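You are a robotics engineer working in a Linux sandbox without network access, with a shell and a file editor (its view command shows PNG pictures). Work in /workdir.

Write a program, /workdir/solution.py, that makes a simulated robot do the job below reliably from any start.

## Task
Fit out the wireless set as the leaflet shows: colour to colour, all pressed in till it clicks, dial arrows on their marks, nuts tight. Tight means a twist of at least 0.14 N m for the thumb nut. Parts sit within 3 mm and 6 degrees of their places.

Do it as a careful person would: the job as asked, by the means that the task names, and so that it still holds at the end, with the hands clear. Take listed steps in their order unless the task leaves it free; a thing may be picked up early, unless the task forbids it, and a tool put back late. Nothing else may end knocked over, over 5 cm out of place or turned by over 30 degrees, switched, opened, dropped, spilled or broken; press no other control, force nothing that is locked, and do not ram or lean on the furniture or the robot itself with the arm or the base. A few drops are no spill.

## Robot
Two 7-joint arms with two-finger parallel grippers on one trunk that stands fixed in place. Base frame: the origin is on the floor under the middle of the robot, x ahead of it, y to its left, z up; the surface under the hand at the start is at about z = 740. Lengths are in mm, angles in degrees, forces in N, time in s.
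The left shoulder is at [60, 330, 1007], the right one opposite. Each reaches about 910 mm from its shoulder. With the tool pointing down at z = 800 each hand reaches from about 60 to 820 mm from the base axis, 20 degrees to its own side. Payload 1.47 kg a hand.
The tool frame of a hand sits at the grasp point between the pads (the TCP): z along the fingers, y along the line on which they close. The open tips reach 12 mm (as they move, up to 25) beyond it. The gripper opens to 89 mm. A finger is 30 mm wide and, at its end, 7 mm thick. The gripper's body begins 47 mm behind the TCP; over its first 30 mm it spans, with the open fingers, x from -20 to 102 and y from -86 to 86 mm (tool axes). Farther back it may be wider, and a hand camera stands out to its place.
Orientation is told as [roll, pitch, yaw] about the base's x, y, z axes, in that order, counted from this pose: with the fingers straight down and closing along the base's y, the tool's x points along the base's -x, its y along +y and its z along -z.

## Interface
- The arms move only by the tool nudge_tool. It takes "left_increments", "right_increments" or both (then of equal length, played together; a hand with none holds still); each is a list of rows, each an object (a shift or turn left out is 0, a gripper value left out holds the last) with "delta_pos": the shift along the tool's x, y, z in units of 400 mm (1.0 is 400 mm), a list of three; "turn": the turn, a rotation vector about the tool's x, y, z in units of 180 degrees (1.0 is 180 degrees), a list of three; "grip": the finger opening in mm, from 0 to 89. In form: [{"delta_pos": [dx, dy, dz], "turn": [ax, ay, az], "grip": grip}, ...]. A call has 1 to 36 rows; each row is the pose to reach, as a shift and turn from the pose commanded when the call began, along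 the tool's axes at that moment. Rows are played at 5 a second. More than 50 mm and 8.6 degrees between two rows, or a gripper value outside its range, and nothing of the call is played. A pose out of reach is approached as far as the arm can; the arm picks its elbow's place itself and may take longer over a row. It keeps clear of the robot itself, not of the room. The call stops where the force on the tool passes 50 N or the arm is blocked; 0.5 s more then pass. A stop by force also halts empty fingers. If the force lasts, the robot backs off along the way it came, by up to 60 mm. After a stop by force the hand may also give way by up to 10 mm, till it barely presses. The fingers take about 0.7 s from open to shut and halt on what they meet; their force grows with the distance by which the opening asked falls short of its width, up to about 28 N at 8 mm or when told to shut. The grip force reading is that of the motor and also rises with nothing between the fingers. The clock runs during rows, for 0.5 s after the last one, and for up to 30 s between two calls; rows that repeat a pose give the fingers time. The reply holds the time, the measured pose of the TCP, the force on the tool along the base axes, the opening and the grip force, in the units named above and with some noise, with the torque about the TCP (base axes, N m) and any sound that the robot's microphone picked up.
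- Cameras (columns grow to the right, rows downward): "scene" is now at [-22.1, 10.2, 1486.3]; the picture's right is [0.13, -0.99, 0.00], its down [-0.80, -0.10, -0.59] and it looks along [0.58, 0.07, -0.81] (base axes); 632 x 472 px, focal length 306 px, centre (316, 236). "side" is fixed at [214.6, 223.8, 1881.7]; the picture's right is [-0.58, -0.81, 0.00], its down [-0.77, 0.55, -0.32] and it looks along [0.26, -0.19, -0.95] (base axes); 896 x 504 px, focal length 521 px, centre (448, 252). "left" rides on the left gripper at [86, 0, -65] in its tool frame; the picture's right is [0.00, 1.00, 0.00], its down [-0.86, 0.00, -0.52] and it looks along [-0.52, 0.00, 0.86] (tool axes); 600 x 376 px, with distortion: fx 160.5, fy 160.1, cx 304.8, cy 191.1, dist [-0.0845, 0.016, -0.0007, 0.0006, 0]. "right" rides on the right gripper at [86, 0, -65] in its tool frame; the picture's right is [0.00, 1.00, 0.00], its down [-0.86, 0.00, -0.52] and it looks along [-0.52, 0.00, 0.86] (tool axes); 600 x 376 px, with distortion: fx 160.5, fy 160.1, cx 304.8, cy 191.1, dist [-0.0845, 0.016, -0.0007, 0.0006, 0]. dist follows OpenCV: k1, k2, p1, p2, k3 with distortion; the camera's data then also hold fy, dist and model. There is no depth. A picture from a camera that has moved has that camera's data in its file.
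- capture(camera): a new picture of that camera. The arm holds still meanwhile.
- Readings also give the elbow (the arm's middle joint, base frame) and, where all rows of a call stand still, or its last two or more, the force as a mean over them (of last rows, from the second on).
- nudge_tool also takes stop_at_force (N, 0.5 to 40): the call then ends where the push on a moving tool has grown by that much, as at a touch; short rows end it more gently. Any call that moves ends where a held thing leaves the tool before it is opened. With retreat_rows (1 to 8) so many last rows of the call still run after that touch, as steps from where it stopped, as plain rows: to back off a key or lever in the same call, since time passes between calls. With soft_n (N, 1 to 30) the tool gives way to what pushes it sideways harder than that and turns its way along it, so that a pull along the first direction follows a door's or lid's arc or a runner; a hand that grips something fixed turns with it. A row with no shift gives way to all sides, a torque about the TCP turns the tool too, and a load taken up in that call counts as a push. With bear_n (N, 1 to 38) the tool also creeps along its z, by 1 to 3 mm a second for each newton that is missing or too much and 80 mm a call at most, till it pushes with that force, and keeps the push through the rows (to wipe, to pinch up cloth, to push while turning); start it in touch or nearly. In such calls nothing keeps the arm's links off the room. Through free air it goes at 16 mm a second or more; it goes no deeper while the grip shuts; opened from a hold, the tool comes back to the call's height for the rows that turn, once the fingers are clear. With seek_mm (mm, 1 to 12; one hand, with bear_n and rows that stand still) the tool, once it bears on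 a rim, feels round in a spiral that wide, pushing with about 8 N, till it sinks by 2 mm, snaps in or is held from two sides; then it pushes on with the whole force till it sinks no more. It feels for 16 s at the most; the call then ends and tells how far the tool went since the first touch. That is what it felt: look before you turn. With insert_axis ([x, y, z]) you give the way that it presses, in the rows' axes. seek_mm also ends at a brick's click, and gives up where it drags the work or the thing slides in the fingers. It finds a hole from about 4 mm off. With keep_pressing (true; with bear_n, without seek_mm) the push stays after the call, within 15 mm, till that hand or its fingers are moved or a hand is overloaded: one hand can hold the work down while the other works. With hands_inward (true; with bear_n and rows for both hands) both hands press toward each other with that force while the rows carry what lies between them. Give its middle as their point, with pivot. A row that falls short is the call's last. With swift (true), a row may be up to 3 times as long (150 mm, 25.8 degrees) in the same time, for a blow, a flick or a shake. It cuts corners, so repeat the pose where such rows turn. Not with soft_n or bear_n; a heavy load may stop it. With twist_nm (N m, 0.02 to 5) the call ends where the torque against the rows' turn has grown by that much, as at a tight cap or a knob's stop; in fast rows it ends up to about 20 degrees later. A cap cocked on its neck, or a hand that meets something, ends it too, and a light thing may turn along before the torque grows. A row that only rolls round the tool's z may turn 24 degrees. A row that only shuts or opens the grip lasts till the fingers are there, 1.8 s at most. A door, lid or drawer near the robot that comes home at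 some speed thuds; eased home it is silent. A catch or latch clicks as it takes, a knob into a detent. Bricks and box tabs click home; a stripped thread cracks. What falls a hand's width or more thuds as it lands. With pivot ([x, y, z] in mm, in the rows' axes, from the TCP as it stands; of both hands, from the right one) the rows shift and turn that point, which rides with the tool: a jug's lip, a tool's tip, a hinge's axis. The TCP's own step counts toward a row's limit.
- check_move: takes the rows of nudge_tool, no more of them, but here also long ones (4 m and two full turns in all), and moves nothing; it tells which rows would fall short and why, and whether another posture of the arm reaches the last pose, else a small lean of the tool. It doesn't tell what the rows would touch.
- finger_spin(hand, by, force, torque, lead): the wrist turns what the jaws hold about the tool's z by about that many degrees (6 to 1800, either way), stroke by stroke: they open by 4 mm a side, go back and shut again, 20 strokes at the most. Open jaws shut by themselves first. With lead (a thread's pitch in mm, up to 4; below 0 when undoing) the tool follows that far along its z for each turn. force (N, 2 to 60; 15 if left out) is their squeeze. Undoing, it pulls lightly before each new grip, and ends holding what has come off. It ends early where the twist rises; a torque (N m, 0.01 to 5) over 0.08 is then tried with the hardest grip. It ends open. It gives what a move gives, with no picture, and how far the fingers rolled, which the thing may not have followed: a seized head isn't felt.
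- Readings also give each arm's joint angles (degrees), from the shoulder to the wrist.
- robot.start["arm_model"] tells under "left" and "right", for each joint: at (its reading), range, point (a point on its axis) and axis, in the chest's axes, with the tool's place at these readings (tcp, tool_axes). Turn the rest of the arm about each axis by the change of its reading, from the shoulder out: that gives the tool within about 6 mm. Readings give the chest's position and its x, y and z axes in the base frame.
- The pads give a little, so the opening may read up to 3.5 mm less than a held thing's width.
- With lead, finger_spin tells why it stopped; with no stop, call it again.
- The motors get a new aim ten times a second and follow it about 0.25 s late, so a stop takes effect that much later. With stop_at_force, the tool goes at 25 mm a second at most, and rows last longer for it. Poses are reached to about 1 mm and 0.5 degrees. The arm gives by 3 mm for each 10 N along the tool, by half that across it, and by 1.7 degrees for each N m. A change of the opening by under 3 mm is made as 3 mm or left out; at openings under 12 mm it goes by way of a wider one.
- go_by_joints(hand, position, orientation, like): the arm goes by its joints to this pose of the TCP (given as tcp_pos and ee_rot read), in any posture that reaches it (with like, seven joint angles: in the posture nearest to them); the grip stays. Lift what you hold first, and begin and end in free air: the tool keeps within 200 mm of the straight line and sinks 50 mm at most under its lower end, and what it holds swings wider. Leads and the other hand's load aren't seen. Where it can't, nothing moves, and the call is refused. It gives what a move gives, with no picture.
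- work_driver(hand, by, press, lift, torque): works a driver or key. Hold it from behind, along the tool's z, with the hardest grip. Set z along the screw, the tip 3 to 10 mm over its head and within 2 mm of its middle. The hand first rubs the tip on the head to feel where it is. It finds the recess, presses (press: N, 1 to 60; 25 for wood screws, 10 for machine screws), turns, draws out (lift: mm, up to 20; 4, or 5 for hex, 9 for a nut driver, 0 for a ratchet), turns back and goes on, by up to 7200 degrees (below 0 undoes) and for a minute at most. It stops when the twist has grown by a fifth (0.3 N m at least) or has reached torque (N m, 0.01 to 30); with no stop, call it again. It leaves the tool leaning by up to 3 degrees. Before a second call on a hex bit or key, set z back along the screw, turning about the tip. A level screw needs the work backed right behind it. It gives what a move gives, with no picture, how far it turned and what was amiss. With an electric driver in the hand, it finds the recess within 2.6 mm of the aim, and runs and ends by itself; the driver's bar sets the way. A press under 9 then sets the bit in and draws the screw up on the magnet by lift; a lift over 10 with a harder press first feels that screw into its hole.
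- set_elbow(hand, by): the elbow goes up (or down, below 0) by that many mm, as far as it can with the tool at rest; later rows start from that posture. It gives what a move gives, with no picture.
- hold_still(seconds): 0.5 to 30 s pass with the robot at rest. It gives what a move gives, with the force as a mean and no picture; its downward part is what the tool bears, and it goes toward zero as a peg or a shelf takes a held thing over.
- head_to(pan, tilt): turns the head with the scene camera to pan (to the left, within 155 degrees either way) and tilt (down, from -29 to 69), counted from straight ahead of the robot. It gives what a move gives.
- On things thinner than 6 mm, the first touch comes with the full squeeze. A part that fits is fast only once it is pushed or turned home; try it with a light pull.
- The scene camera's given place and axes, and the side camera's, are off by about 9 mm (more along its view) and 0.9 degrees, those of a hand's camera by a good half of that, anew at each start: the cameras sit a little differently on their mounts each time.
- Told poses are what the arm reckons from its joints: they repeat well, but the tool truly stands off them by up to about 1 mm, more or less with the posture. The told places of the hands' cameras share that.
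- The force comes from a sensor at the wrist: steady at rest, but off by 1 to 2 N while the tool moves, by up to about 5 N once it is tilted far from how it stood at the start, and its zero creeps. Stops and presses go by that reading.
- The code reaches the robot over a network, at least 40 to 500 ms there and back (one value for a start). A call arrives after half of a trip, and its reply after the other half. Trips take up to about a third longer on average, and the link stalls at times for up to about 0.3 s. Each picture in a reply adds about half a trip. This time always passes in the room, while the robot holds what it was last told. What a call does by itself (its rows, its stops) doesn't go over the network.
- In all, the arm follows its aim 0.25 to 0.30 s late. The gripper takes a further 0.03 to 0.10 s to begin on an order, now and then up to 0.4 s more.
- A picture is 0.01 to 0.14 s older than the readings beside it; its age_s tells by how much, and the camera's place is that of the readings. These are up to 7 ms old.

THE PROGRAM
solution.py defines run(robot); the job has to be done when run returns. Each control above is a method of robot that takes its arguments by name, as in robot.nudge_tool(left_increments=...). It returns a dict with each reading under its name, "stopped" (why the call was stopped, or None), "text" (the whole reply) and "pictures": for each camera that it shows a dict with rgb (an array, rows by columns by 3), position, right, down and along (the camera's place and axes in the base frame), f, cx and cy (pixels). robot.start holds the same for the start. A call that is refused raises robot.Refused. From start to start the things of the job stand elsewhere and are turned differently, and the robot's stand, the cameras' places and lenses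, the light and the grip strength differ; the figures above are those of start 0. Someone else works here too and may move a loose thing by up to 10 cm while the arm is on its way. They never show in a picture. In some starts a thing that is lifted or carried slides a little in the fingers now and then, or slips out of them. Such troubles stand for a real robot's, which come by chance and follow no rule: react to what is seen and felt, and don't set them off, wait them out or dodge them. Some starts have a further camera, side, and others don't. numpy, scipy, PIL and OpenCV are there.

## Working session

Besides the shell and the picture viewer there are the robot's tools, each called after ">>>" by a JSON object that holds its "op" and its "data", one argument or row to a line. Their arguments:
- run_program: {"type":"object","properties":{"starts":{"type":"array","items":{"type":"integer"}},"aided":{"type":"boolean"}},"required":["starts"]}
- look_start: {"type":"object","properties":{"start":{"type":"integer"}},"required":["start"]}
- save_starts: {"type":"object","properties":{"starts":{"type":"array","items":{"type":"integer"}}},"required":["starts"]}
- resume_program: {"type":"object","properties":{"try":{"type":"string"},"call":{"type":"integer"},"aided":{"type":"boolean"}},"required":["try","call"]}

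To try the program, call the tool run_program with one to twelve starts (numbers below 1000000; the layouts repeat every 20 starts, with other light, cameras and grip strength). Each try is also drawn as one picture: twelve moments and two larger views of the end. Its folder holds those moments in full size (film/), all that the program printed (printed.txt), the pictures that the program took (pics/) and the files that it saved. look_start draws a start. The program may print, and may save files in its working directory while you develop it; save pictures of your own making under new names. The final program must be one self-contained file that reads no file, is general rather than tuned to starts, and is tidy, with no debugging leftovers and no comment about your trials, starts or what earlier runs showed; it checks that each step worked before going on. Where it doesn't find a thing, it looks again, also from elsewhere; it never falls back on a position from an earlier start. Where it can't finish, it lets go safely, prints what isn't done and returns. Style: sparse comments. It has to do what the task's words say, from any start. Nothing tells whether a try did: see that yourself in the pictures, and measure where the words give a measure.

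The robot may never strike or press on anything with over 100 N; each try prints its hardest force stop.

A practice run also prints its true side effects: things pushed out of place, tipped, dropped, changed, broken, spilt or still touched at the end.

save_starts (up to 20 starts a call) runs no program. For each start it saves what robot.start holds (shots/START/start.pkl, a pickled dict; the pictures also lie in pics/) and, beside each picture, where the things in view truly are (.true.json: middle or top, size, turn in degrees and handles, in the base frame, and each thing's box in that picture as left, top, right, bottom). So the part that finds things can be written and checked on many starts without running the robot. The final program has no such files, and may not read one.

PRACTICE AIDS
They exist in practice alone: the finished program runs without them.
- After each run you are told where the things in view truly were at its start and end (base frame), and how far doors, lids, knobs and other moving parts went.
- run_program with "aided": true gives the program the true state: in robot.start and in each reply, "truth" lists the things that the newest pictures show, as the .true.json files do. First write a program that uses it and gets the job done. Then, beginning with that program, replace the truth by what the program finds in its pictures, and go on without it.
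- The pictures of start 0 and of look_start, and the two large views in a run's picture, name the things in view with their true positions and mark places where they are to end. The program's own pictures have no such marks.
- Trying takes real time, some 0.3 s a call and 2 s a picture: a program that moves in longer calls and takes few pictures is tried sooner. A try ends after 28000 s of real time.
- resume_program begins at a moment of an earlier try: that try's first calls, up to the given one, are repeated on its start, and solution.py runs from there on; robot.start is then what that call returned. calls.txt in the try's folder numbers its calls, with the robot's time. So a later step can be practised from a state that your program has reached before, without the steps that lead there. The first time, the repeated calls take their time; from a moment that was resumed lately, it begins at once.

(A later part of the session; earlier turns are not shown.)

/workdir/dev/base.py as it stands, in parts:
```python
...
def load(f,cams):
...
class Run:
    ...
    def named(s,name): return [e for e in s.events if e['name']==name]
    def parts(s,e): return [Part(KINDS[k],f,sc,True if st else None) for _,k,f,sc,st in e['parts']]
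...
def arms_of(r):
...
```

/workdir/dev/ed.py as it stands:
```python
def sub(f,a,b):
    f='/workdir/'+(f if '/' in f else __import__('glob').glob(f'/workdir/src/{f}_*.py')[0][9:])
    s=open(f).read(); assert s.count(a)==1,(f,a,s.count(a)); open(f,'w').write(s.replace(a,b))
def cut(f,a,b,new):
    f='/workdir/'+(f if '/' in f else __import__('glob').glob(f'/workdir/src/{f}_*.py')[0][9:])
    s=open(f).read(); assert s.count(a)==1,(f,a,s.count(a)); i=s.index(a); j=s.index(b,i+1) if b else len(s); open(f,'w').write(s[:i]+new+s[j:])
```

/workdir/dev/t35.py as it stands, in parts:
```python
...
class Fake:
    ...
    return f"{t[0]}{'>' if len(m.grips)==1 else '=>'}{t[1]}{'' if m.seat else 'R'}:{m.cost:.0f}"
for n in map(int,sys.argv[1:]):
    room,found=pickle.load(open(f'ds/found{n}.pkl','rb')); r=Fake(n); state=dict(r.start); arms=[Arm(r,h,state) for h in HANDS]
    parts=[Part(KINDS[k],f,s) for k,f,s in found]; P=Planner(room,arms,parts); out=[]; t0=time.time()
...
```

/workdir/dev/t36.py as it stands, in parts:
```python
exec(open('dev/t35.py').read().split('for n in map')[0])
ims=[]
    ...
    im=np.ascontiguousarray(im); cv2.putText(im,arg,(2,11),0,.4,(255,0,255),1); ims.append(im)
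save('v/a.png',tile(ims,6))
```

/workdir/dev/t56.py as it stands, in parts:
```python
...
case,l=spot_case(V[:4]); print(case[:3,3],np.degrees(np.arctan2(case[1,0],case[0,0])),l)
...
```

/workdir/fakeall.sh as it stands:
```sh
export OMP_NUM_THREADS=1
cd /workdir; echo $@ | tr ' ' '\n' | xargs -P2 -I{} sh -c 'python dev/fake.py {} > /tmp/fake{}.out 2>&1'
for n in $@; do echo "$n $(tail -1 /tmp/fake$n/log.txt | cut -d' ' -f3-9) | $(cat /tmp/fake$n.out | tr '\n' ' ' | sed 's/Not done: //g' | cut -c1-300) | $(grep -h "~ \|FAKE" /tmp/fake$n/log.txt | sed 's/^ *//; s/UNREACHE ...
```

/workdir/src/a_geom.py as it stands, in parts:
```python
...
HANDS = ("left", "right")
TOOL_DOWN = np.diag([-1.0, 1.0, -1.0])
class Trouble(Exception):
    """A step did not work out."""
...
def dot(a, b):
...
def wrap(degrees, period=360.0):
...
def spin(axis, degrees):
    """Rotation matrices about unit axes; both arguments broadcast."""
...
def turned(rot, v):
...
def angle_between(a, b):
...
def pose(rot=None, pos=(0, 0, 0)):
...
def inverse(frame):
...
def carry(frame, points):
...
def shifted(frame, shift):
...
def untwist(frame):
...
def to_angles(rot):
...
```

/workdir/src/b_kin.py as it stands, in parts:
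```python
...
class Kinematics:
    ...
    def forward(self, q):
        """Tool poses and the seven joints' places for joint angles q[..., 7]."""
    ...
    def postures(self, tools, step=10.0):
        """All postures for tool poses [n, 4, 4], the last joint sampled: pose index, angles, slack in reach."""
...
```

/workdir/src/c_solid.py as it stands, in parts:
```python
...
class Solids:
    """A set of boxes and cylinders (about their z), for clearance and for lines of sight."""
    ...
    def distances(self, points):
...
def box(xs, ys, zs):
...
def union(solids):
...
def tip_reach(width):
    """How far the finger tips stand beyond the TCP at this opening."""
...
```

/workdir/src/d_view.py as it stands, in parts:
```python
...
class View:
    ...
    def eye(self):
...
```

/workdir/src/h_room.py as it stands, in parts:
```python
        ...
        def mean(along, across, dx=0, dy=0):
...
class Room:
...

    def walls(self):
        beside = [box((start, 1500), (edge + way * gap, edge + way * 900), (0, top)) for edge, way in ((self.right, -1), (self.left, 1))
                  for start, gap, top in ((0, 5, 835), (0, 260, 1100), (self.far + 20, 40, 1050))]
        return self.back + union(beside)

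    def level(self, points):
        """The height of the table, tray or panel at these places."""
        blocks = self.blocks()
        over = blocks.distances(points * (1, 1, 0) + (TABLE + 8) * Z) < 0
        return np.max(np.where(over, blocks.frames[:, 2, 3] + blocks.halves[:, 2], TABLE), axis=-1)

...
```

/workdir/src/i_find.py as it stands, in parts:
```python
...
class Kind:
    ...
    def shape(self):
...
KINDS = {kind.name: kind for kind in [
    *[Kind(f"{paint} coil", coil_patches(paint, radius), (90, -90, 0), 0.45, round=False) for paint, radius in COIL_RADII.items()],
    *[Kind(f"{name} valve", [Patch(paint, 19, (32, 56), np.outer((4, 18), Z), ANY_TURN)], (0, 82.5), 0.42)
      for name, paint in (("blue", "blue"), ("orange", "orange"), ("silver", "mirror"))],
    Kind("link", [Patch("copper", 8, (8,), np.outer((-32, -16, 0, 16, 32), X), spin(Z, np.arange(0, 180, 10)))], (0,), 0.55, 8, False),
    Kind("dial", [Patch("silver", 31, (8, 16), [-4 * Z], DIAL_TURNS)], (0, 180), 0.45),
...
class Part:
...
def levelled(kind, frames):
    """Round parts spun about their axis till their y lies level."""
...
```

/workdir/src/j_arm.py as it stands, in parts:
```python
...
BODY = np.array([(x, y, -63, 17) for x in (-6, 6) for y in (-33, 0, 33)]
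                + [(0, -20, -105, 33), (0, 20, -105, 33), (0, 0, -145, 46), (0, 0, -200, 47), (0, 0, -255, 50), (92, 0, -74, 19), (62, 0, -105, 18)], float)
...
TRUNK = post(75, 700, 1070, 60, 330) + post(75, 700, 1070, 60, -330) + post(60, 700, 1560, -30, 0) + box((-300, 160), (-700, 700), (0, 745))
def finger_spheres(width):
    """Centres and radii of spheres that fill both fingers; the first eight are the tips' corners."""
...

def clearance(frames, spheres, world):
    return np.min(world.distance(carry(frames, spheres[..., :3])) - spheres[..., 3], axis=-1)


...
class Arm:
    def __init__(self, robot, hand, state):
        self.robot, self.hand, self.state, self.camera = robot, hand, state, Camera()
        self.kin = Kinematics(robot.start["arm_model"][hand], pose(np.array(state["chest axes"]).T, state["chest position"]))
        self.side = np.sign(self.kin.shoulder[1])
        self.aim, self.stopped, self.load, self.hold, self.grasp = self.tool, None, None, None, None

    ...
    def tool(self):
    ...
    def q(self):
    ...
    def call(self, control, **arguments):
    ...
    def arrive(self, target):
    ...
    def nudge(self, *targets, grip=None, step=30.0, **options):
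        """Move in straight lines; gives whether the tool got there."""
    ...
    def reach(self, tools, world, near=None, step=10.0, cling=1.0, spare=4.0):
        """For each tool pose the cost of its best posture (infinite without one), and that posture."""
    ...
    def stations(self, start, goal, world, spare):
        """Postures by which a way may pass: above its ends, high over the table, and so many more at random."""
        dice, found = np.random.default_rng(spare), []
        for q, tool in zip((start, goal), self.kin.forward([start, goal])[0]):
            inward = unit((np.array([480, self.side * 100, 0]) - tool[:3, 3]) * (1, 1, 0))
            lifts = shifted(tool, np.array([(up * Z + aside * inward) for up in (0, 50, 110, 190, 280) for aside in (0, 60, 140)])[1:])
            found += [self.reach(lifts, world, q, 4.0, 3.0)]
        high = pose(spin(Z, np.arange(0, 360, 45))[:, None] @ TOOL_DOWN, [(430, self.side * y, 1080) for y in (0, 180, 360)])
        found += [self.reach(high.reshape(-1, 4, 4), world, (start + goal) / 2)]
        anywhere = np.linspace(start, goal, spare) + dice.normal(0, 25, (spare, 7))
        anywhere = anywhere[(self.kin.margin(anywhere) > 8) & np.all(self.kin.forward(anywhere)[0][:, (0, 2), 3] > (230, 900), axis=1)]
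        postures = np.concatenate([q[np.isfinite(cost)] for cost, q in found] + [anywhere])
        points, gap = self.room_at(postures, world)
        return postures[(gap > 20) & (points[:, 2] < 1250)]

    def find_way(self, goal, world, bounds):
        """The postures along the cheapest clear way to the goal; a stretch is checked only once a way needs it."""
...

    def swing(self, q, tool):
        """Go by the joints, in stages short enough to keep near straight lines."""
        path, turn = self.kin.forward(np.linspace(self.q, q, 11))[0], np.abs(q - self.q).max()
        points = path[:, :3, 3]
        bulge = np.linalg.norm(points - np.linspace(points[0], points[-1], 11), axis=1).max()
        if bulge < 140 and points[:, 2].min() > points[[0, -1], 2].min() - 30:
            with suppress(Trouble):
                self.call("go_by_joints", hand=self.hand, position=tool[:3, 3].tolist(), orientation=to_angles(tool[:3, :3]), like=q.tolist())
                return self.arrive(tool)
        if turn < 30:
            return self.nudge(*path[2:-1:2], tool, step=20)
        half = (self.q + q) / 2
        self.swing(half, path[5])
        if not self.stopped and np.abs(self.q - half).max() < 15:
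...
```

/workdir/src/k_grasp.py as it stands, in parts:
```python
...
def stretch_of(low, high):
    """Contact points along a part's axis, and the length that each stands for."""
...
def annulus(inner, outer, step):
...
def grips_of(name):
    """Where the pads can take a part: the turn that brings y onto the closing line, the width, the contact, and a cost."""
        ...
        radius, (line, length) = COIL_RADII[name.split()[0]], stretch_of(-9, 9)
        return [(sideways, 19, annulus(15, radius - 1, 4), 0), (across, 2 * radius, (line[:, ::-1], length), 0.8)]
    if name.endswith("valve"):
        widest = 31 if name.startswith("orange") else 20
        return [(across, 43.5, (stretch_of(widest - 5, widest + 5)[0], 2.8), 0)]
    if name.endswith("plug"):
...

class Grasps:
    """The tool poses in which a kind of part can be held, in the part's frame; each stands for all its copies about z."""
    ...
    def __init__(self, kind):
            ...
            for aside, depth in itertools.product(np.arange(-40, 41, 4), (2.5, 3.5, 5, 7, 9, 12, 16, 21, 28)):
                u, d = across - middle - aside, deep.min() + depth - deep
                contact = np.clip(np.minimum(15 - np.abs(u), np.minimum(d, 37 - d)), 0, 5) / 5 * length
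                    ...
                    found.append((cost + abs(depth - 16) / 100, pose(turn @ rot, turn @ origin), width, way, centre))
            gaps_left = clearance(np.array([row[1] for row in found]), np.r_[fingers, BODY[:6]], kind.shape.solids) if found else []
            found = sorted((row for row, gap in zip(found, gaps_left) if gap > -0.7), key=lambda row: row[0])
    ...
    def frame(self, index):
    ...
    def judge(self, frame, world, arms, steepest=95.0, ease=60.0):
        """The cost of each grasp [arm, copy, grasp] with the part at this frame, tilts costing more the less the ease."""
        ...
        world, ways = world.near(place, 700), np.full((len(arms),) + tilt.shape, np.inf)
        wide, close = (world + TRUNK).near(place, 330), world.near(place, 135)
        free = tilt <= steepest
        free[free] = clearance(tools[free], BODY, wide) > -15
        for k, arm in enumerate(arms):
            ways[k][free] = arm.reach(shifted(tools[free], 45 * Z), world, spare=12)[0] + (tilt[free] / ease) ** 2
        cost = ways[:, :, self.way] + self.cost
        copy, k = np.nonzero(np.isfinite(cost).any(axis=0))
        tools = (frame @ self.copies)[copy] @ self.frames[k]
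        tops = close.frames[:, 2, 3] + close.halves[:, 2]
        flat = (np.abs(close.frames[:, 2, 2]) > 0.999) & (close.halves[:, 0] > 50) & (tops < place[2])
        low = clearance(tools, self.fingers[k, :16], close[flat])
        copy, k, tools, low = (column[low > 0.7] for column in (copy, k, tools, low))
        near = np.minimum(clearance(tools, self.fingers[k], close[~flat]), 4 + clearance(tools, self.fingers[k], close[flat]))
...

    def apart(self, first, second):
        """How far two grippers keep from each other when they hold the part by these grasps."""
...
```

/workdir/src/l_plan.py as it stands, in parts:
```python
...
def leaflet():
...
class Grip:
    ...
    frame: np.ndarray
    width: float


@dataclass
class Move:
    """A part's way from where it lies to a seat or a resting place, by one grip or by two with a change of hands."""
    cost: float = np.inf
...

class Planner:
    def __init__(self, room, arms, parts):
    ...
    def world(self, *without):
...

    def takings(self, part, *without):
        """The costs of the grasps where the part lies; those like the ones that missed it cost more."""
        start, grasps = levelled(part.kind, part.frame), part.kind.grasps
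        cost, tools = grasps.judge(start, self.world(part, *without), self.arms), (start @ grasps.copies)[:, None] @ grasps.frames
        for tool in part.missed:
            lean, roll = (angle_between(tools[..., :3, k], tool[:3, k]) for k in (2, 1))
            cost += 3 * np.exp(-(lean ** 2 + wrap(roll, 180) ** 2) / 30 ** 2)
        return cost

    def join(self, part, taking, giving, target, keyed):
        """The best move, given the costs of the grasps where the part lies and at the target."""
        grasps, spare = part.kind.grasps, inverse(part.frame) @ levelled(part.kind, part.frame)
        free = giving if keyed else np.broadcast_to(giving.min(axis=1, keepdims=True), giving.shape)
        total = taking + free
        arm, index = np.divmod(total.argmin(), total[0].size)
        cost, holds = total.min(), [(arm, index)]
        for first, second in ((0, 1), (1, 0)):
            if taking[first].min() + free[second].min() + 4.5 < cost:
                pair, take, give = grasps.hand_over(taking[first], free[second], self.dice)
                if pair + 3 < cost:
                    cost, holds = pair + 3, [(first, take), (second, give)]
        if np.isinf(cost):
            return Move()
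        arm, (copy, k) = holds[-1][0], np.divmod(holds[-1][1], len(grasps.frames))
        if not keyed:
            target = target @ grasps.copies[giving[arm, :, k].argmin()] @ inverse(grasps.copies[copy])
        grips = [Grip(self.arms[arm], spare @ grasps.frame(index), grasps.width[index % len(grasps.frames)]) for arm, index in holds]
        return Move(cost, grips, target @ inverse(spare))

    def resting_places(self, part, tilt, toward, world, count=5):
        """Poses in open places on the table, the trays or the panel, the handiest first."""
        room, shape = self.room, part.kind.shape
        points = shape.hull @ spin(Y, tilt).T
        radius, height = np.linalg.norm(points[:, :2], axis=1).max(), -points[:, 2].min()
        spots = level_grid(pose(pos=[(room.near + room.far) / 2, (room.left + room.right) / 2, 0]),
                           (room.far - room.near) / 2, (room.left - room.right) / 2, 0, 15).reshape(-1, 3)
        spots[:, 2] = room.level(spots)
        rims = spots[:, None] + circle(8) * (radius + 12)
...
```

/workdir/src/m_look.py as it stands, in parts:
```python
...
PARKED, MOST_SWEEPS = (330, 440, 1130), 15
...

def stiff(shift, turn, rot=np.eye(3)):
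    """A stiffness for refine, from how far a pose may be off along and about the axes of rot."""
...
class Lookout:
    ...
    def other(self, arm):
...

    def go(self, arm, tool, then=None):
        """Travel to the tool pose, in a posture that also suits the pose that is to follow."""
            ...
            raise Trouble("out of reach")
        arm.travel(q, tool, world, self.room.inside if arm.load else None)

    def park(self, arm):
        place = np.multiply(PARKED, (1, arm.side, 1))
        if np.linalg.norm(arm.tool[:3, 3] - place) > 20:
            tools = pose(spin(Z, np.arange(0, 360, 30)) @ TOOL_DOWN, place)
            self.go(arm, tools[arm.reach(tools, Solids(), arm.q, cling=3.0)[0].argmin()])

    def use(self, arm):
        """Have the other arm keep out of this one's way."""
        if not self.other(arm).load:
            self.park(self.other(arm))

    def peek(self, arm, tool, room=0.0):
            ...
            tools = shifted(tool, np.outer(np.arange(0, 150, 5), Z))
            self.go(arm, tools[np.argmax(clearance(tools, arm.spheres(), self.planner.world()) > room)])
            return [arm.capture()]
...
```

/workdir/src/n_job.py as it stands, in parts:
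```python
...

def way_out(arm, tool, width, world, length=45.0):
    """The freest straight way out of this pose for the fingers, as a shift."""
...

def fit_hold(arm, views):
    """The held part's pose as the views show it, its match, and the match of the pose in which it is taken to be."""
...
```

```bash
cd /workdir; for f in runs/010*/log.txt; do echo $(basename $(dirname $f)) go $(grep -c go_by $f) stray $(grep -c STRAYED $f) refused $(grep -c REFUSED $f); done; grep -h STRAYED runs/010_start3{01,11,16,17,18,09}/log.txt | sed 's/^ *//' | uniq | head -24; grep -h REFUSED runs/010*/log.txt | sed 's/^ *//' | cut -c1-100 | sed 's/\[.*//' | sort | uniq -c | sort -rn | head
```

```text
010_start301 go 621 stray 15 refused 4
010_start303 go 1248 stray 26 refused 20
010_start308 go 1172 stray 26 refused 8
010_start309 go 977 stray 26 refused 28
010_start311 go 962 stray 15 refused 11
010_start313 go 881 stray 16 refused 2
010_start314 go 1011 stray 13 refused 10
010_start316 go 746 stray 11 refused 4
010_start317 go 887 stray 17 refused 6
010_start318 go 471 stray 8 refused 10
STRAYED [ 21.   4. -14. 122.  21.  54. -95.] [ 11.   4.  -4. 122.  20.  54. -94.]
STRAYED [-10.   4.   1. 131.   4.  30. -12.] [ -2.   4.  -7. 131.   6.  30. -14.]
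STRAYED [-21.   4.  -2. 121.   9.  41. -30.] [-10.   4. -13. 121.  10.  41. -30.]
STRAYED [ 25.   2.  30. 131. -21.  40.  70.] [ 42.   2.  13. 131. -20.  40.  69.]
STRAYED [ 37.   5. -15. 120.  -6.  41.  26.] [ 28.   5.  -6. 120.  -8.  41.  27.]
STRAYED [  9.  -5.  -1. 132.  -3.  38.  10.] [ 18.  -5. -10. 131.  -4.  39.  11.]
STRAYED [ 74.   4. -33.  94.   2.  82. -50.] [ 63.   4. -22.  94.   1.  82. -49.]
STRAYED [ 30.  -2. -23. 145. -28.   8.  32.] [ 20.  -2. -13. 145. -26.   8.  31.]
STRAYED [  24.    5.    3.  133.  -27.   24. -130.] [  35.    5.   -8.  132.  -26.   24. -131.]
STRAYED [ 74.   4. -33.  94.   2.  82. -50.] [ 62.   4. -22.  94.   1.  82. -49.]
STRAYED [ 74.   4. -33.  94.   2.  82. -50.] [ 64.   4. -23.  94.   2.  82. -49.]
STRAYED [ 74.   4. -33.  94.   2.  82. -50.] [ 66.   4. -25.  94.   2.  82. -49.]
STRAYED [ 74.   4. -33.  94.   2.  82. -50.] [ 64.   4. -23.  94.   2.  82. -49.]
STRAYED [  9.   3.  -4. 109.   0.  68. 110.] [ 23.   4. -18. 109.   1.  68. 109.]
STRAYED [-53.   3.  17. 141.  33.  13.  34.] [-43.   3.   8. 140.  34.  13.  33.]
STRAYED [ 50.   4.   5. 128. -20.  41.  70.] [ 59.   4.  -3. 128. -19.  40.  69.]
STRAYED [ -3.  -2.   8. 146. -20.   7.  25.] [  8.  -2.  -2. 146. -22.   7.  26.]
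STRAYED [ 73.   4. -33.  94.   2.  82. -50.] [ 65.   4. -24.  94.   2.  82. -50.]
STRAYED [ -5.  -2.  24. 132.   2.  51.  18.] [  4.  -2.  14. 132.   1.  51.  18.]
STRAYED [-70.   2.   9. 134.  44.  38. -95.] [-61.   2.   0. 134.  44.  38. -95.]
STRAYED [ -3.  -2.   8. 146. -20.   7.  25.] [  8.  -1.  -3. 146. -23.   7.  27.]
STRAYED [ 35.  -2. -28. 139.  24.  57.  46.] [ 19.  -2. -13. 139.  24.  57.  45.]
STRAYED [ 40.  34.  -3. 134.   8. -68. 110.] [ -2.  46.  48. 132.  10. -72.  76.]
STRAYED [ -3.  -2.   4. 147.  -2.   6.   2.] [  5.  -2.  -4. 148.  -3.   6.   3.]
    103 REFUSED go_by_joints it found no way there; nothing moved 
```

```bash
cd /workdir; cat > /tmp/e1.py <<'EOF'
exec(open('/workdir/dev/ed.py').read())
sub('j', "self.aim, self.stopped, self.load, self.hold, self.grasp = self.tool, None, None, None, None", "self.aim, self.stopped, self.trail = self.tool, None, []\n        self.load, self.hold, self.grasp = None, None, None")
sub('j', '''"""Postures by which a way may pass: above its ends, high over the table, and so many more at random."""''', '''"""Postures by which a way may pass: above its ends, high over the table, where the arm came by, and so many at random."""''')
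sub('j', "return postures[(gap > 20) & (points[:, 2] < 1250)]", "return [*postures[(gap > 20) & (points[:, 2] < 1250)], *self.trail[-8:]]")
cut('j', "    def swing(self", None, '''    def astray(self, q):
        """Whether the arm is far from this posture; the first and third joints may stand in for each other."""
        off = self.q - q
        return np.abs(np.r_[off[[1, 3, 4, 5, 6]], off[0] + off[2], off[0] / 3]).max() > 15

    def swing(self, q, tool):
        """Go by the joints, in stages short enough to keep near straight lines."""
        path, turn = self.kin.forward(np.linspace(self.q, q, 11))[0], np.abs(q - self.q).max()
        points = path[:, :3, 3]
        bulge = np.linalg.norm(points - np.linspace(points[0], points[-1], 11), axis=1).max()
        if bulge < 140 and points[:, 2].min() > points[[0, -1], 2].min() - 30:
            with suppress(Trouble):
                self.call("go_by_joints", hand=self.hand, position=tool[:3, 3].tolist(), orientation=to_angles(tool[:3, :3]), like=q.tolist())
                return self.arrive(tool)
        if turn < 30:
            return self.nudge(*path[2:-1:2], tool, step=20)
        half = (self.q + q) / 2
        self.swing(half, path[5])
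        if not (self.stopped or self.astray(half)):
            self.swing(q, tool)

    def travel(self, q, tool, world, bounds, stages):
        """Follow a clear way of at most so many stages to the tool pose, planning anew where the arm strays from it."""
        for _ in range(3):
            way = self.find_way(q, world, bounds)
            if len(way) > stages:
                raise Trouble("the way is too winding")
            for via in way:
                self.trail.append(self.q)
                self.swing(via, tool if via is q else self.kin.forward(via)[0])
                if self.stopped:
                    raise Trouble(f"the {self.hand} arm was stopped: {self.stopped}")
                if self.astray(via):
                    break
            if np.abs(untwist(inverse(tool) @ self.tool)).max() < 5:
                return
        raise Trouble(f"the {self.hand} arm did not get there")


''')
sub('m', "def go(self, arm, tool, then=None):", "def go(self, arm, tool, then=None, stages=9):")
sub('m', "arm.travel(q, tool, world, self.room.inside if arm.load else None)", "arm.travel(q, tool, world, self.room.inside if arm.load else None, stages)")
sub('m', "self.planner.world()) > room)])", "self.planner.world()) > room)], stages=3)")
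cut('m', "    def park(self", "    def use(self", '''    def park(self, arm):
        tools = pose(spin(Z, np.arange(0, 360, 30)) @ TOOL_DOWN, np.multiply(PARKED, (1, arm.side, 1)))
        for _ in range(3):
            with suppress(Trouble):
                if np.linalg.norm((arm.tool - tools[0])[:3, 3]) > 20:
                    self.go(arm, tools[arm.reach(tools, Solids(), arm.q, cling=3.0)[0].argmin()])
                return
            arm.nudge(shifted(arm.aim, way_out(arm, arm.tool, arm.width, self.world(arm), 60)), stop_at_force=6, step=5)
        raise Trouble(f"the {arm.hand} arm is hemmed in")

''')
s=open('/workdir/src/n_job.py').read(); i=s.index("def way_out("); j=s.index("def fit_hold(")
w=s[i:j]; open('/workdir/src/n_job.py','w').write(s[:i]+s[j:])
sub('m', "def stiff(", w+"def stiff(")
EOF
python /tmp/e1.py; timeout 570 bash fakeall.sh 2 0 4 5 7 10 11 12
```

```text
2 cpu 50 rss 191 t 1777.5098935375825 |  |  7 FAKE ; 1 no clear way; 1 out of reach; 2 the way is too winding;
0 cpu 61 rss 180 t 2703.7353562651006 | blue plug blue valve  |  1 no clear way; 20 the blue valve can't be taken; 2 the way is too winding;
4 cpu 56 rss 184 t 2436.178630327512 | cream coil  |  6 FAKE ; 20 the cream coil can't be taken; 2 the right arm did not get there; 1 the way is too winding;
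5 cpu 51 rss 185 t 2434.28040912706 | orange valve  |  21 FAKE ; 2 out of reach; 7 the nut was not caught;
7 cpu 59 rss 185 t 2000.8530546481202 |  |  7 FAKE ; 1 the cream coil was not caught; 2 the knob was not caught;
10 cpu 83 rss 184 t 3140.349528838337 | red plug blue valve  |  12 FAKE ; 1 out of reach; 20 the blue valve can't be taken; 8 the nut was not caught; 20 the red plug can't be taken;
11 cpu 53 rss 185 t 1909.7060446170196 |  |  3 out of reach; 5 the way is too winding;
12 cpu 109 rss 182 t 3443.5372904307087 | red plug yellow plug cream coil  |  3 FAKE ; 1 no clear way; 16 out of reach; 20 the cream coil can't be taken; 1 the knob was not caught; 20 the red plug can't be taken; 5 the way is too winding; 20 the yellow plug can't be taken;
```

```bash
cd /workdir; for k in 5 10; do n=$(grep -n "~ the nut was not" /tmp/fake$k/log.txt | head -1 | cut -d: -f1); sed -n "$((n-12)),$((n))p" /tmp/fake$k/log.txt | cut -c1-170; done; sed -i 's#v/a.png#/tmp/a.png#; s/tile(ims,6)/tile(ims,5)/' dev/t36.py; python dev/t36.py "0:blue valve" "4:cream coil" "9:cream coil" "10:blue valve" "10:red plug" "12:cream coil" "12:red plug" "12:yellow plug" "14:orange valve" "2:red plug"
```

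```text
 < route move 3.3 ['grip left w22 [ 0.  -0.  19.4] z[   0    0 -100] x162'] -> [650.  -30.  839.2] z[  0   0 100] x108 SEAT cpu 0.2
 > close_on <nut [411.5 403.4 747.5] z[  0   0 100] x-122 s=0.60 > grip left w22 [ 0.  -0.  19.4] z[   0    0 -100] x162
  #300 go_by l t=512 [407.3 410.6 802.1] [  0. -24. -60.] F [0.  0.1 0.1] g 89.0    0s
  #301 go_by l t=514 [411.5 403.4 811.9] [  -0.    0. -140.] F [0.  0.1 0.1] g 89.0    0s
  FAKE UNREACHED [411.5 403.4 789.4] z[   0    0 -100] x40 37.01022162297963
  #303 nudge l t=516 [411.5 403.4 800.6] [  -0.    0. -140.] F [0.  0.1 0.1] g 41.7    0s
  FAKE UNREACHED [411.5 403.4 789.4] z[   0    0 -100] x40 37.01022162299438
  #304 nudge l t=516 [411.5 403.4 800.6] [  -0.    0. -140.] F [0.  0.1 0.1] g 41.7    0s
  FAKE UNREACHED [411.5 403.4 789.4] z[   0    0 -100] x40 31.897642880189807
  #305 nudge l t=519 [411.5 403.4 793.1] [  -0.    0. -140.] F [0.  0.1 0.1] g 41.7 {'stop_at_force': 7}   0s
  #306 nudge l t=519 [411.5 403.4 793.1] [  -0.    0. -140.] F [0.  0.1 0.1] g 41.7    0s
  #307 nudge l t=520 [411.5 403.4 811.9] [  -0.    0. -140.] F [0.  0.1 0.1] g 41.7    0s
  ~ the nut was not caught
  < size_up True <blue plug [377.  442.5 746.8] z[-18 -98   2] x-25 s=0.60 > cpu 0.0
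 < inspect [v186 v188 v190] <nut [410.4 450.  763.5] z[  0   0 100] x-0 s=0.60 > cpu 0.3
 > route <nut [410.4 450.  763.5] z[  0   0 100] x-0 s=0.60 > seat nut True
 < route move 5.6 ['grip left w22 [ 0.  -0.  19.4] z[   0    0 -100] x129'] -> [560.4 152.  825.5] z[  0   0 100] x-9 REST cpu 0.5
 > close_on <nut [410.4 450.  763.5] z[  0   0 100] x-0 s=0.60 > grip left w22 [ 0.  -0.  19.4] z[   0    0 -100] x129
  #191 go_by l t=404 [ 430.  180. 1080.] [  -0.   -0. -135.] F [0. 0. 0.] g 89.0    0s
  #192 go_by l t=407 [410.4 450.  827.9] [ -0.  -0. -51.] F [0. 0. 0.] g 89.0    0s
  #194 nudge l t=408 [410.4 450.  805.4] [ -0.  -0. -51.] F [0. 0. 0.] g 41.7    0s
  FAKE UNREACHED [410.4 450.  797.9] z[   0    0 -100] x129 45.10420524618468
  #195 nudge l t=409 [410.4 450.  801.6] [ -0.  -0. -51.] F [0. 0. 0.] g 41.7 {'stop_at_force': 7}   0s
  #196 nudge l t=410 [410.4 450.  801.6] [ -0.  -0. -51.] F [0. 0. 0.] g 41.7    0s
  #197 nudge l t=411 [410.4 450.  827.9] [ -0.  -0. -51.] F [0. 0. 0.] g 41.7    0s
  ~ the nut was not caught
0:blue valve [560.42 276.62 759.81] tilt 83 take [inf inf] give [0.54 0.48] score 0.59
4:cream coil [ 682.43 -362.04  749.5 ] tilt 90 take [inf inf] give [0.5  1.46] score 0.54
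9:cream coil [ 708.24 -424.53  749.5 ] tilt 90 take [inf inf] give [0.56 0.77] score 0.80
10:blue valve [756.71  49.76 759.02] tilt 83 take [inf inf] give [0.68 1.13] score 0.52
10:red plug [591.04 245.34 746.87] tilt 89 take [inf inf] give [0.32 0.68] score 0.66
12:cream coil [ 518.49 -314.8   749.5 ] tilt 90 take [inf inf] give [0.48 0.84] score 0.67
12:red plug [547.05 403.93 746.84] tilt 89 take [inf inf] give [0.21 1.04] score 0.59
12:yellow plug [245.05 549.94 746.87] tilt 89 take [inf inf] give [0.21 0.76] score 0.76
14:orange valve [694.76 393.31 761.52] tilt 83 take [inf inf] give [1.25 1.6 ] score 0.53
2:red plug [692.91 312.58 746.87] tilt 89 take [3.33  inf] give [0.31 0.3 ] score 0.62
```

View /tmp/a.png

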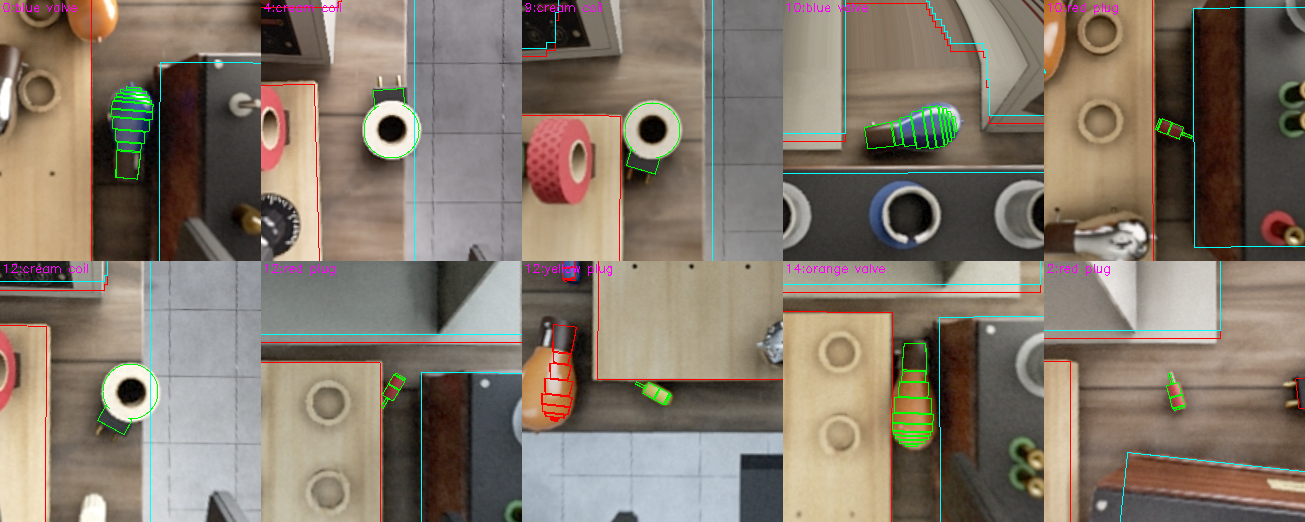

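```bash
cd /workdir; cat > /tmp/e1.py <<'EOF'
exec(open('/workdir/dev/ed.py').read())
cut('h', "    def walls(self):", "    def level(self", '''    def walls(self):
        sides = ((self.right, -1, 70, 800), (self.left, 1, 5, 835))
        return self.back + union(box((start, 1500), (edge + way * gap, edge + way * 900), (0, top)) for edge, way, *low in sides
                                 for start, gap, top in ((0, *low), (0, 260, 1100), (self.far + 60, 70, 1050)))

''')
sub('j', '''def clearance(frames''', '''FINGERS = np.array([finger_spheres(width) for width in range(90)])


def clearance(frames''')
sub('k', '''        return [(sideways, 19, annulus(15, radius - 1, 4), 0), (across, 2 * radius, (line[:, ::-1], length), 0.8)]
''', '''        return [(sideways, 19, annulus(15, radius - 1, 4), 0)] + [(spin(X, turn), 2 * radius, (line[:, ::-1], length), 0.8 + abs(turn) / 40)
                                                                  for turn in (0, -22, 22, -44, 44)]
''')
sub('k', '''(stretch_of(widest - 5, widest + 5)[0], 2.8), 0)]''', '''(stretch_of(widest - 5, widest + 5)[0], 2.8), 0), (across, 26, stretch_of(-47, -21), 3)]''')
sub('k', '''class Grasps:''', '''def grip_risk(tools, fingers, world, place):
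    """What it costs that the hand comes near things in these poses; over 50 where it would touch them."""
    close = world.near(place, 135)
    flat = (np.abs(close.frames[:, 2, 2]) > 0.999) & (close.halves[:, 0] > 50) & (close.frames[:, 2, 3] + close.halves[:, 2] < place[2])
    low, near, body = clearance(tools, fingers[:, :16], close[flat]), np.zeros(len(tools)), np.zeros(len(tools))
    up = low > -3
    near[up] = np.minimum(clearance(tools[up], fingers[up], close[~flat]), 4 + clearance(tools[up], fingers[up], close[flat]))
    body[up] = clearance(tools[up], BODY, (world + TRUNK).near(place, 330))
    touch = np.maximum(0.7 - np.minimum(low, near), 0) + np.maximum(3 - body, 0)
    return np.maximum(2 - low, 0) / 2 + (np.maximum(5 - near, 0) / 3) ** 2 + (np.maximum(15 - body, 0) / 10) ** 2 + 50 * (touch > 0)


def pad_cost(across, deep, length):
    """For contact points so far across and behind the finger tips: how much of each the pads cover, and what that grip costs."""
    contact = np.clip(np.minimum(15 - np.abs(across), np.minimum(deep, 37 - deep)), 0, 5) / 5 * length
    total = contact.sum(axis=-1) + 1e-6
    return contact, 1.5 * np.log(np.maximum(1, 14 / total)) + np.abs(dot(contact, across)) / total / 20


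class Grasps:''')
cut('k', "                u, d = across - middle", "            gaps_left =", '''                contact, cost = pad_cost(across - middle - aside, deep.min() + depth - deep, length)
                if contact.sum() > 0.9:
                    origin = rot @ (middle + aside, 0, deep.min() + depth - tip_reach(width))
                    centre = turn @ (contact @ points) / contact.sum()
                    cost += extra + np.linalg.norm(centre) / 50 + abs(depth - 16) / 100
                    found.append((cost, pose(turn @ rot, turn @ origin), width, way, centre))
''')
cut('k', "        wide, close = (world + TRUNK)", "    def apart(", '''        free = tilt <= steepest
        free[free] = clearance(tools[free], BODY, (world + TRUNK).near(place, 330)) > -15
        for k, arm in enumerate(arms):
            ways[k][free] = arm.reach(shifted(tools[free], 45 * Z), world, spare=12)[0] + (tilt[free] / ease) ** 2
        cost = ways[:, :, self.way] + self.cost
        copy, k = np.nonzero(np.isfinite(cost).any(axis=0))
        risk = grip_risk((frame @ self.copies)[copy] @ self.frames[k], self.fingers[k], world, place)
        cost[:, copy, k] += np.where(risk < 50, risk, np.inf)
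        return cost

''')
sub('l', '''    width: float


@dataclass
class Move''', '''    width: float
    askew: bool = False


@dataclass
class Move''')
cut('l', "    def takings(self", "    def join(", '''    def takings(self, part, *without):
        """The costs of the grasps where the part lies."""
        start, grasps = levelled(part.kind, part.frame), part.kind.grasps
        return grasps.judge(start, self.world(part, *without), self.arms) + like_misses(part, (start @ grasps.copies)[:, None] @ grasps.frames)

    def snatch(self, part):
        """The cost and grip by which to get a part out of a tight place; the fingers may stand askew and turn it as they shut."""
        world, hull = self.world(part).near(part.frame[:3, 3], 700), carry(part.frame, part.kind.shape.hull)
        axis, best = part.frame[:3, 2 if part.kind.round else 0], (np.inf, None)
        for turn, width, (points, length), _ in grips_of(part.kind.name):
            if not np.allclose(turn, np.eye(3)):
                continue
            spine, tip = carry(part.frame, points), tip_reach(width)
            spread = np.array([180, 60, 35, 1, 14, 8])
            tries = self.dice.uniform(-1, 1, (4000, 6)) * spread + (0, 0, 0, 0, 0, 8)
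            for share in (0.2, 0.15, 0.1, 0.06, 0.04, 0.02, 0.01):
                yaw, lean, roll, along, aside, depth = tries.T
                rots = spin(Z, yaw) @ spin(Y, lean) @ spin(X, roll) @ TOOL_DOWN
                anchors = spine.mean(axis=0) + np.outer(along, spine[-1] - spine[0]) / 2
                tools = pose(rots, anchors - turned(rots, np.c_[aside, 0 * aside, tip - depth]))
                x, y, z = np.moveaxis(carry(inverse(tools), hull), -1, 0)
                y = y * (np.abs(x) < 17) * (z < tip + 1)
                tools, widths = shifted(tools, rots[:, :, 1] * (y.max(axis=1) + y.min(axis=1))[:, None] / 2), np.ptp(y, axis=1)
                x, _, z = np.moveaxis(carry(inverse(tools), spine), -1, 0)
                fingers = np.concatenate([FINGERS[round(width) + 0 * widths.astype(int), :8], FINGERS[np.minimum(widths + 6, 89).astype(int)]], axis=1)
                cost = (pad_cost(x, tip - z, length)[1] + (np.degrees(np.arcsin(np.abs(rots[:, :, 1] @ axis))) / 35) ** 2 + np.maximum(widths - 82, 0) * 50
                        + grip_risk(tools, fingers, world, part.frame[:3, 3]) + like_misses(part, tools) + (roll / 30) ** 2 + (lean / 60) ** 2)
                order = np.argsort(cost)[:400]
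                costs = cost[order] + [np.minimum(arm.reach(shifted(tools[order], 25 * Z), world, spare=6)[0], 80) for arm in self.arms]
                arm, pick = np.divmod(costs.argmin(), len(order))
                if costs.min() < min(best[0], 14):
                    best = costs.min(), Grip(self.arms[arm], inverse(part.frame) @ tools[order[pick]], widths[order[pick]], True)
                tries = np.repeat(tries[order[np.argsort(costs.min(axis=0))[:50]]], 24, axis=0)
                tries += self.dice.normal(0, share, tries.shape) * np.minimum(spread, 90) * self.dice.uniform(0, 2, (len(tries), 1))
        return best

''')
sub('l', '''class Planner:''', '''def like_misses(part, tools):
    """The extra cost of tool poses that are turned like those in which the part was missed."""
    return sum(3 * np.exp(-(angle_between(tools[..., :3, 2], tool[:3, 2]) ** 2 + wrap(angle_between(tools[..., :3, 1], tool[:3, 1]), 180) ** 2) / 30 ** 2)
               for tool in part.missed)


class Planner:''')
EOF
python /tmp/e1.py; cat > dev/t65.py <<'EOF'
exec(open('dev/t35.py').read().split('for n in map')[0])
for arg in sys.argv[1:]:
    n,name=arg.split(':'); n=int(n)
    if n<20: room,found=pickle.load(open(f'ds/found{n}.pkl','rb')); r=Fake(n); state=dict(r.start); arms=[Arm(r,h,state) for h in HANDS]; parts=[Part(KINDS[k],f,s) for k,f,s in found]
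    else:
        r=Run(str(n)); room=r.room; arms=arms_of(r); e=[e for e in r.named('route') if e['args'][0][1]==name and np.isinf(e['result'][1])][0]; parts=r.parts(e)
    P=Planner(room,arms,parts); seats=leaflet()
    for p,s in zip(parts,seats):
        if p.kind.name==name and not p.seat and (np.isinf(P.takings(p).min()) or not any(q.kind is p.kind for q in parts[parts.index(p)+1:])): break
        if n<20: p.frame=room.case@s.frame; p.seat=s
    t=time.process_time(); c,g=P.snatch(p); o=''
    if g:
        T=p.frame@g.frame; w=P.world(p); o=f"{g.arm.hand} w{g.width:.0f} tool{np.round(to_angles(T[:3,:3]))} skew{90-angle_between(T[:3,1],p.frame[:3,2]):.0f} at{carry(g.frame,[tip_reach(20)*Z])[0].round()} gap{clearance(T,finger_spheres(g.width+6),w):.1f} body{clearance(T,BODY,w):.0f}"
    print(arg,p.frame[:3,3].round(),'take %.1f'%P.takings(p).min(),'snatch %.1f'%c,o,'t%.0f'%(time.process_time()-t),flush=True)
EOF
export OMP_NUM_THREADS=1; python dev/t65.py "0:blue valve" "4:cream coil" "9:cream coil" "10:blue valve" "10:red plug" "12:cream coil" "12:red plug" "12:yellow plug" > /tmp/a.txt 2>&1 & python dev/t65.py "14:orange valve" "2:red plug" "6:blue valve" "6:silver valve" "6:orange valve" "311:red plug" "314:orange valve" "309:cream coil" "308:cream coil" "316:silver valve" "318:nut"; wait; cat /tmp/a.txt
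```

```text
14:orange valve [695. 393. 762.] take 10.3 snatch 2.8 left w26 tool[-20.  -5.   1.] skew-2 at[  3.   1. -32.] gap-1.9 body20 t2
2:red plug [693. 313. 747.] take 3.3 snatch 1.0 left w21 tool[ 1.  5. 38.] skew23 at[ 3. -0.  4.] gap2.2 body14 t1
6:blue valve [689. 643. 759.] take 7.6 snatch 1.1 left w27 tool[ 23.   0. -19.] skew4 at[  3.   1. -32.] gap3.0 body17 t1
6:silver valve [513. 444. 781.] take 0.4 snatch 0.0 left w43 tool[   0.    0. -175.] skew-2 at[15. -0. 18.] gap14.6 body83 t2
6:orange valve [664. 218. 759.] take 4.0 snatch 1.0 left w47 tool[ 1.  6. 38.] skew-21 at[ 6. -1. 29.] gap4.3 body12 t2
311:red plug [589. 394. 747.] take 7.3 snatch 1.0 left w20 tool[ -0.  -6. -90.] skew20 at[3. 1. 1.] gap2.1 body10 t1
314:orange valve [695. 392. 761.] take 10.2 snatch 3.3 left w59 tool[ 14. -17. -66.] skew-52 at[ 8. -9. 27.] gap4.4 body14 t2
309:cream coil [ 708. -424.  750.] take 3.2 snatch 0.6 right w71 tool[-0. -0. 82.] skew-81 at[11. -1. -8.] gap7.4 body32 t1
308:cream coil [758. 235. 767.] take inf snatch inf  t1
316:silver valve [ 790. -362.  759.] take inf snatch inf  t1
318:nut [604. 336. 750.] take inf snatch 2.7 left w24 tool[ -3.  -8. -89.] skew38 at[ 4.  8. -0.] gap2.3 body12 t2
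0:blue valve [560. 277. 760.] take 4.2 snatch 0.4 left w26 tool[ 15.   7. 174.] skew-1 at[  3.  -1. -34.] gap4.5 body19 t2
4:cream coil [ 682. -362.  750.] take 1.5 snatch 0.3 right w57 tool[ -5.   9. 174.] skew10 at[11. -0. -2.] gap3.9 body37 t1
9:cream coil [ 708. -425.  750.] take 3.2 snatch 0.6 right w71 tool[-0. -0. 83.] skew-81 at[11. -1. -8.] gap7.2 body31 t1
10:blue valve [757.  50. 759.] take inf snatch 4.1 left w52 tool[  6.  19. 147.] skew46 at[ 6.  9. 25.] gap4.6 body9 t1
10:red plug [591. 245. 747.] take inf snatch 1.0 left w20 tool[ -0.  -9. -90.] skew21 at[ 3. -1.  1.] gap2.1 body13 t1
12:cream coil [ 518. -315.  750.] take 1.1 snatch 0.0 right w56 tool[ -1.   1. 172.] skew20 at[11.  0.  0.] gap3.3 body28 t1
12:red plug [547. 404. 747.] take inf snatch inf  t1
12:yellow plug [245. 550. 747.] take inf snatch 3.1 left w18 tool[   0.  -11. -145.] skew27 at[ 2. -6. 22.] gap2.3 body49 t1
```

```bash
cd /workdir; cat > /tmp/e1.py <<'EOF'
exec(open('/workdir/dev/ed.py').read())
cut('k', "    near[up] = ", "    body[up]", '''    low[up] = clearance(tools[up], fingers[up], close[flat])
    near[up] = np.minimum(clearance(tools[up], fingers[up], close[~flat]), 4 + low[up])
''')
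EOF
python /tmp/e1.py; cat > /tmp/t.py <<'EOF'
exec(open('dev/t35.py').read().split('for n in map')[0])
n=12; room,found=pickle.load(open(f'ds/found{n}.pkl','rb')); r=Fake(n); state=dict(r.start); arms=[Arm(r,h,state) for h in HANDS]; parts=[Part(KINDS[k],f,s) for k,f,s in found]
P=Planner(room,arms,parts)
for p,s in zip(parts,leaflet()):
    if p.kind.name=='red plug': break
    p.frame=room.case@s.frame; p.seat=s
w=P.world(p); c=w.near(p.frame[:3,3],110); print(p.frame); print(np.c_[c.frames[:,:3,3],c.halves,c.distances(p.frame[:3,3])].round())
print([(q.kind.name,q.frame[:3,3].round()) for q in parts if q.frame is not None and np.linalg.norm((q.frame-p.frame)[:3,3])<200])
for yaw in (90,-90):
  for lean in (-20,-10,0,10,20):
    for roll in (-20,0,20):
        rot=spin(Z,yaw)@spin(Y,lean)@spin(X,roll)@TOOL_DOWN; best=None
        for dy in range(-14,15,2):
            T=pose(rot,p.frame[:3,3]+(0,dy,0)-rot[:,2]*22); T=shifted(T,(741.5-carry(T,np.r_[FINGERS[46][:8,:3],FINGERS[14][:8,:3]])[:,2].min())*Z)
            g=(clearance(T,FINGERS[46][16:],w),clearance(T,BODY,w),dy)
            if best is None or min(g[:2])>min(best[:2]): best=g
        if min(best[:2])>-4: print(yaw,lean,roll,np.array(best))
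EOF
python /tmp/t.py
```

```text
[[ -0.03   0.51   0.86 547.05]
 [ -0.08   0.86  -0.51 403.93]
 [ -1.    -0.09   0.02 746.84]
 [  0.     0.     0.     1.  ]]
[[590. 224. 710. 395. 560.  30.   7.]
 [446. 180. 779. 195. 120.  39.  29.]
 [416. 510. 748. 160.  95.   8.  10.]
 [452. 467. 759.  20.  20.   3.  94.]
 [537. 467. 759.  20.  20.   3.  44.]
 [524. 315. 827.  18.  18.   9. 103.]
 [812. 481. 841. 200. 215. 134.  47.]]
[('red plug', array([547., 404., 747.]))]
90 10 -20 [  4.65   5.32 -10.  ]
90 20 -20 [  5.25  19.6  -10.  ]
-90 -20 20 [  5.25  20.56 -10.  ]
-90 -10 20 [  4.65   8.96 -10.  ]
-90 0 20 [ 1.48  0.63 -6.  ]
-90 10 20 [-2.62 -1.07  4.  ]
-90 20 20 [-2.47 -2.71 14.  ]
```

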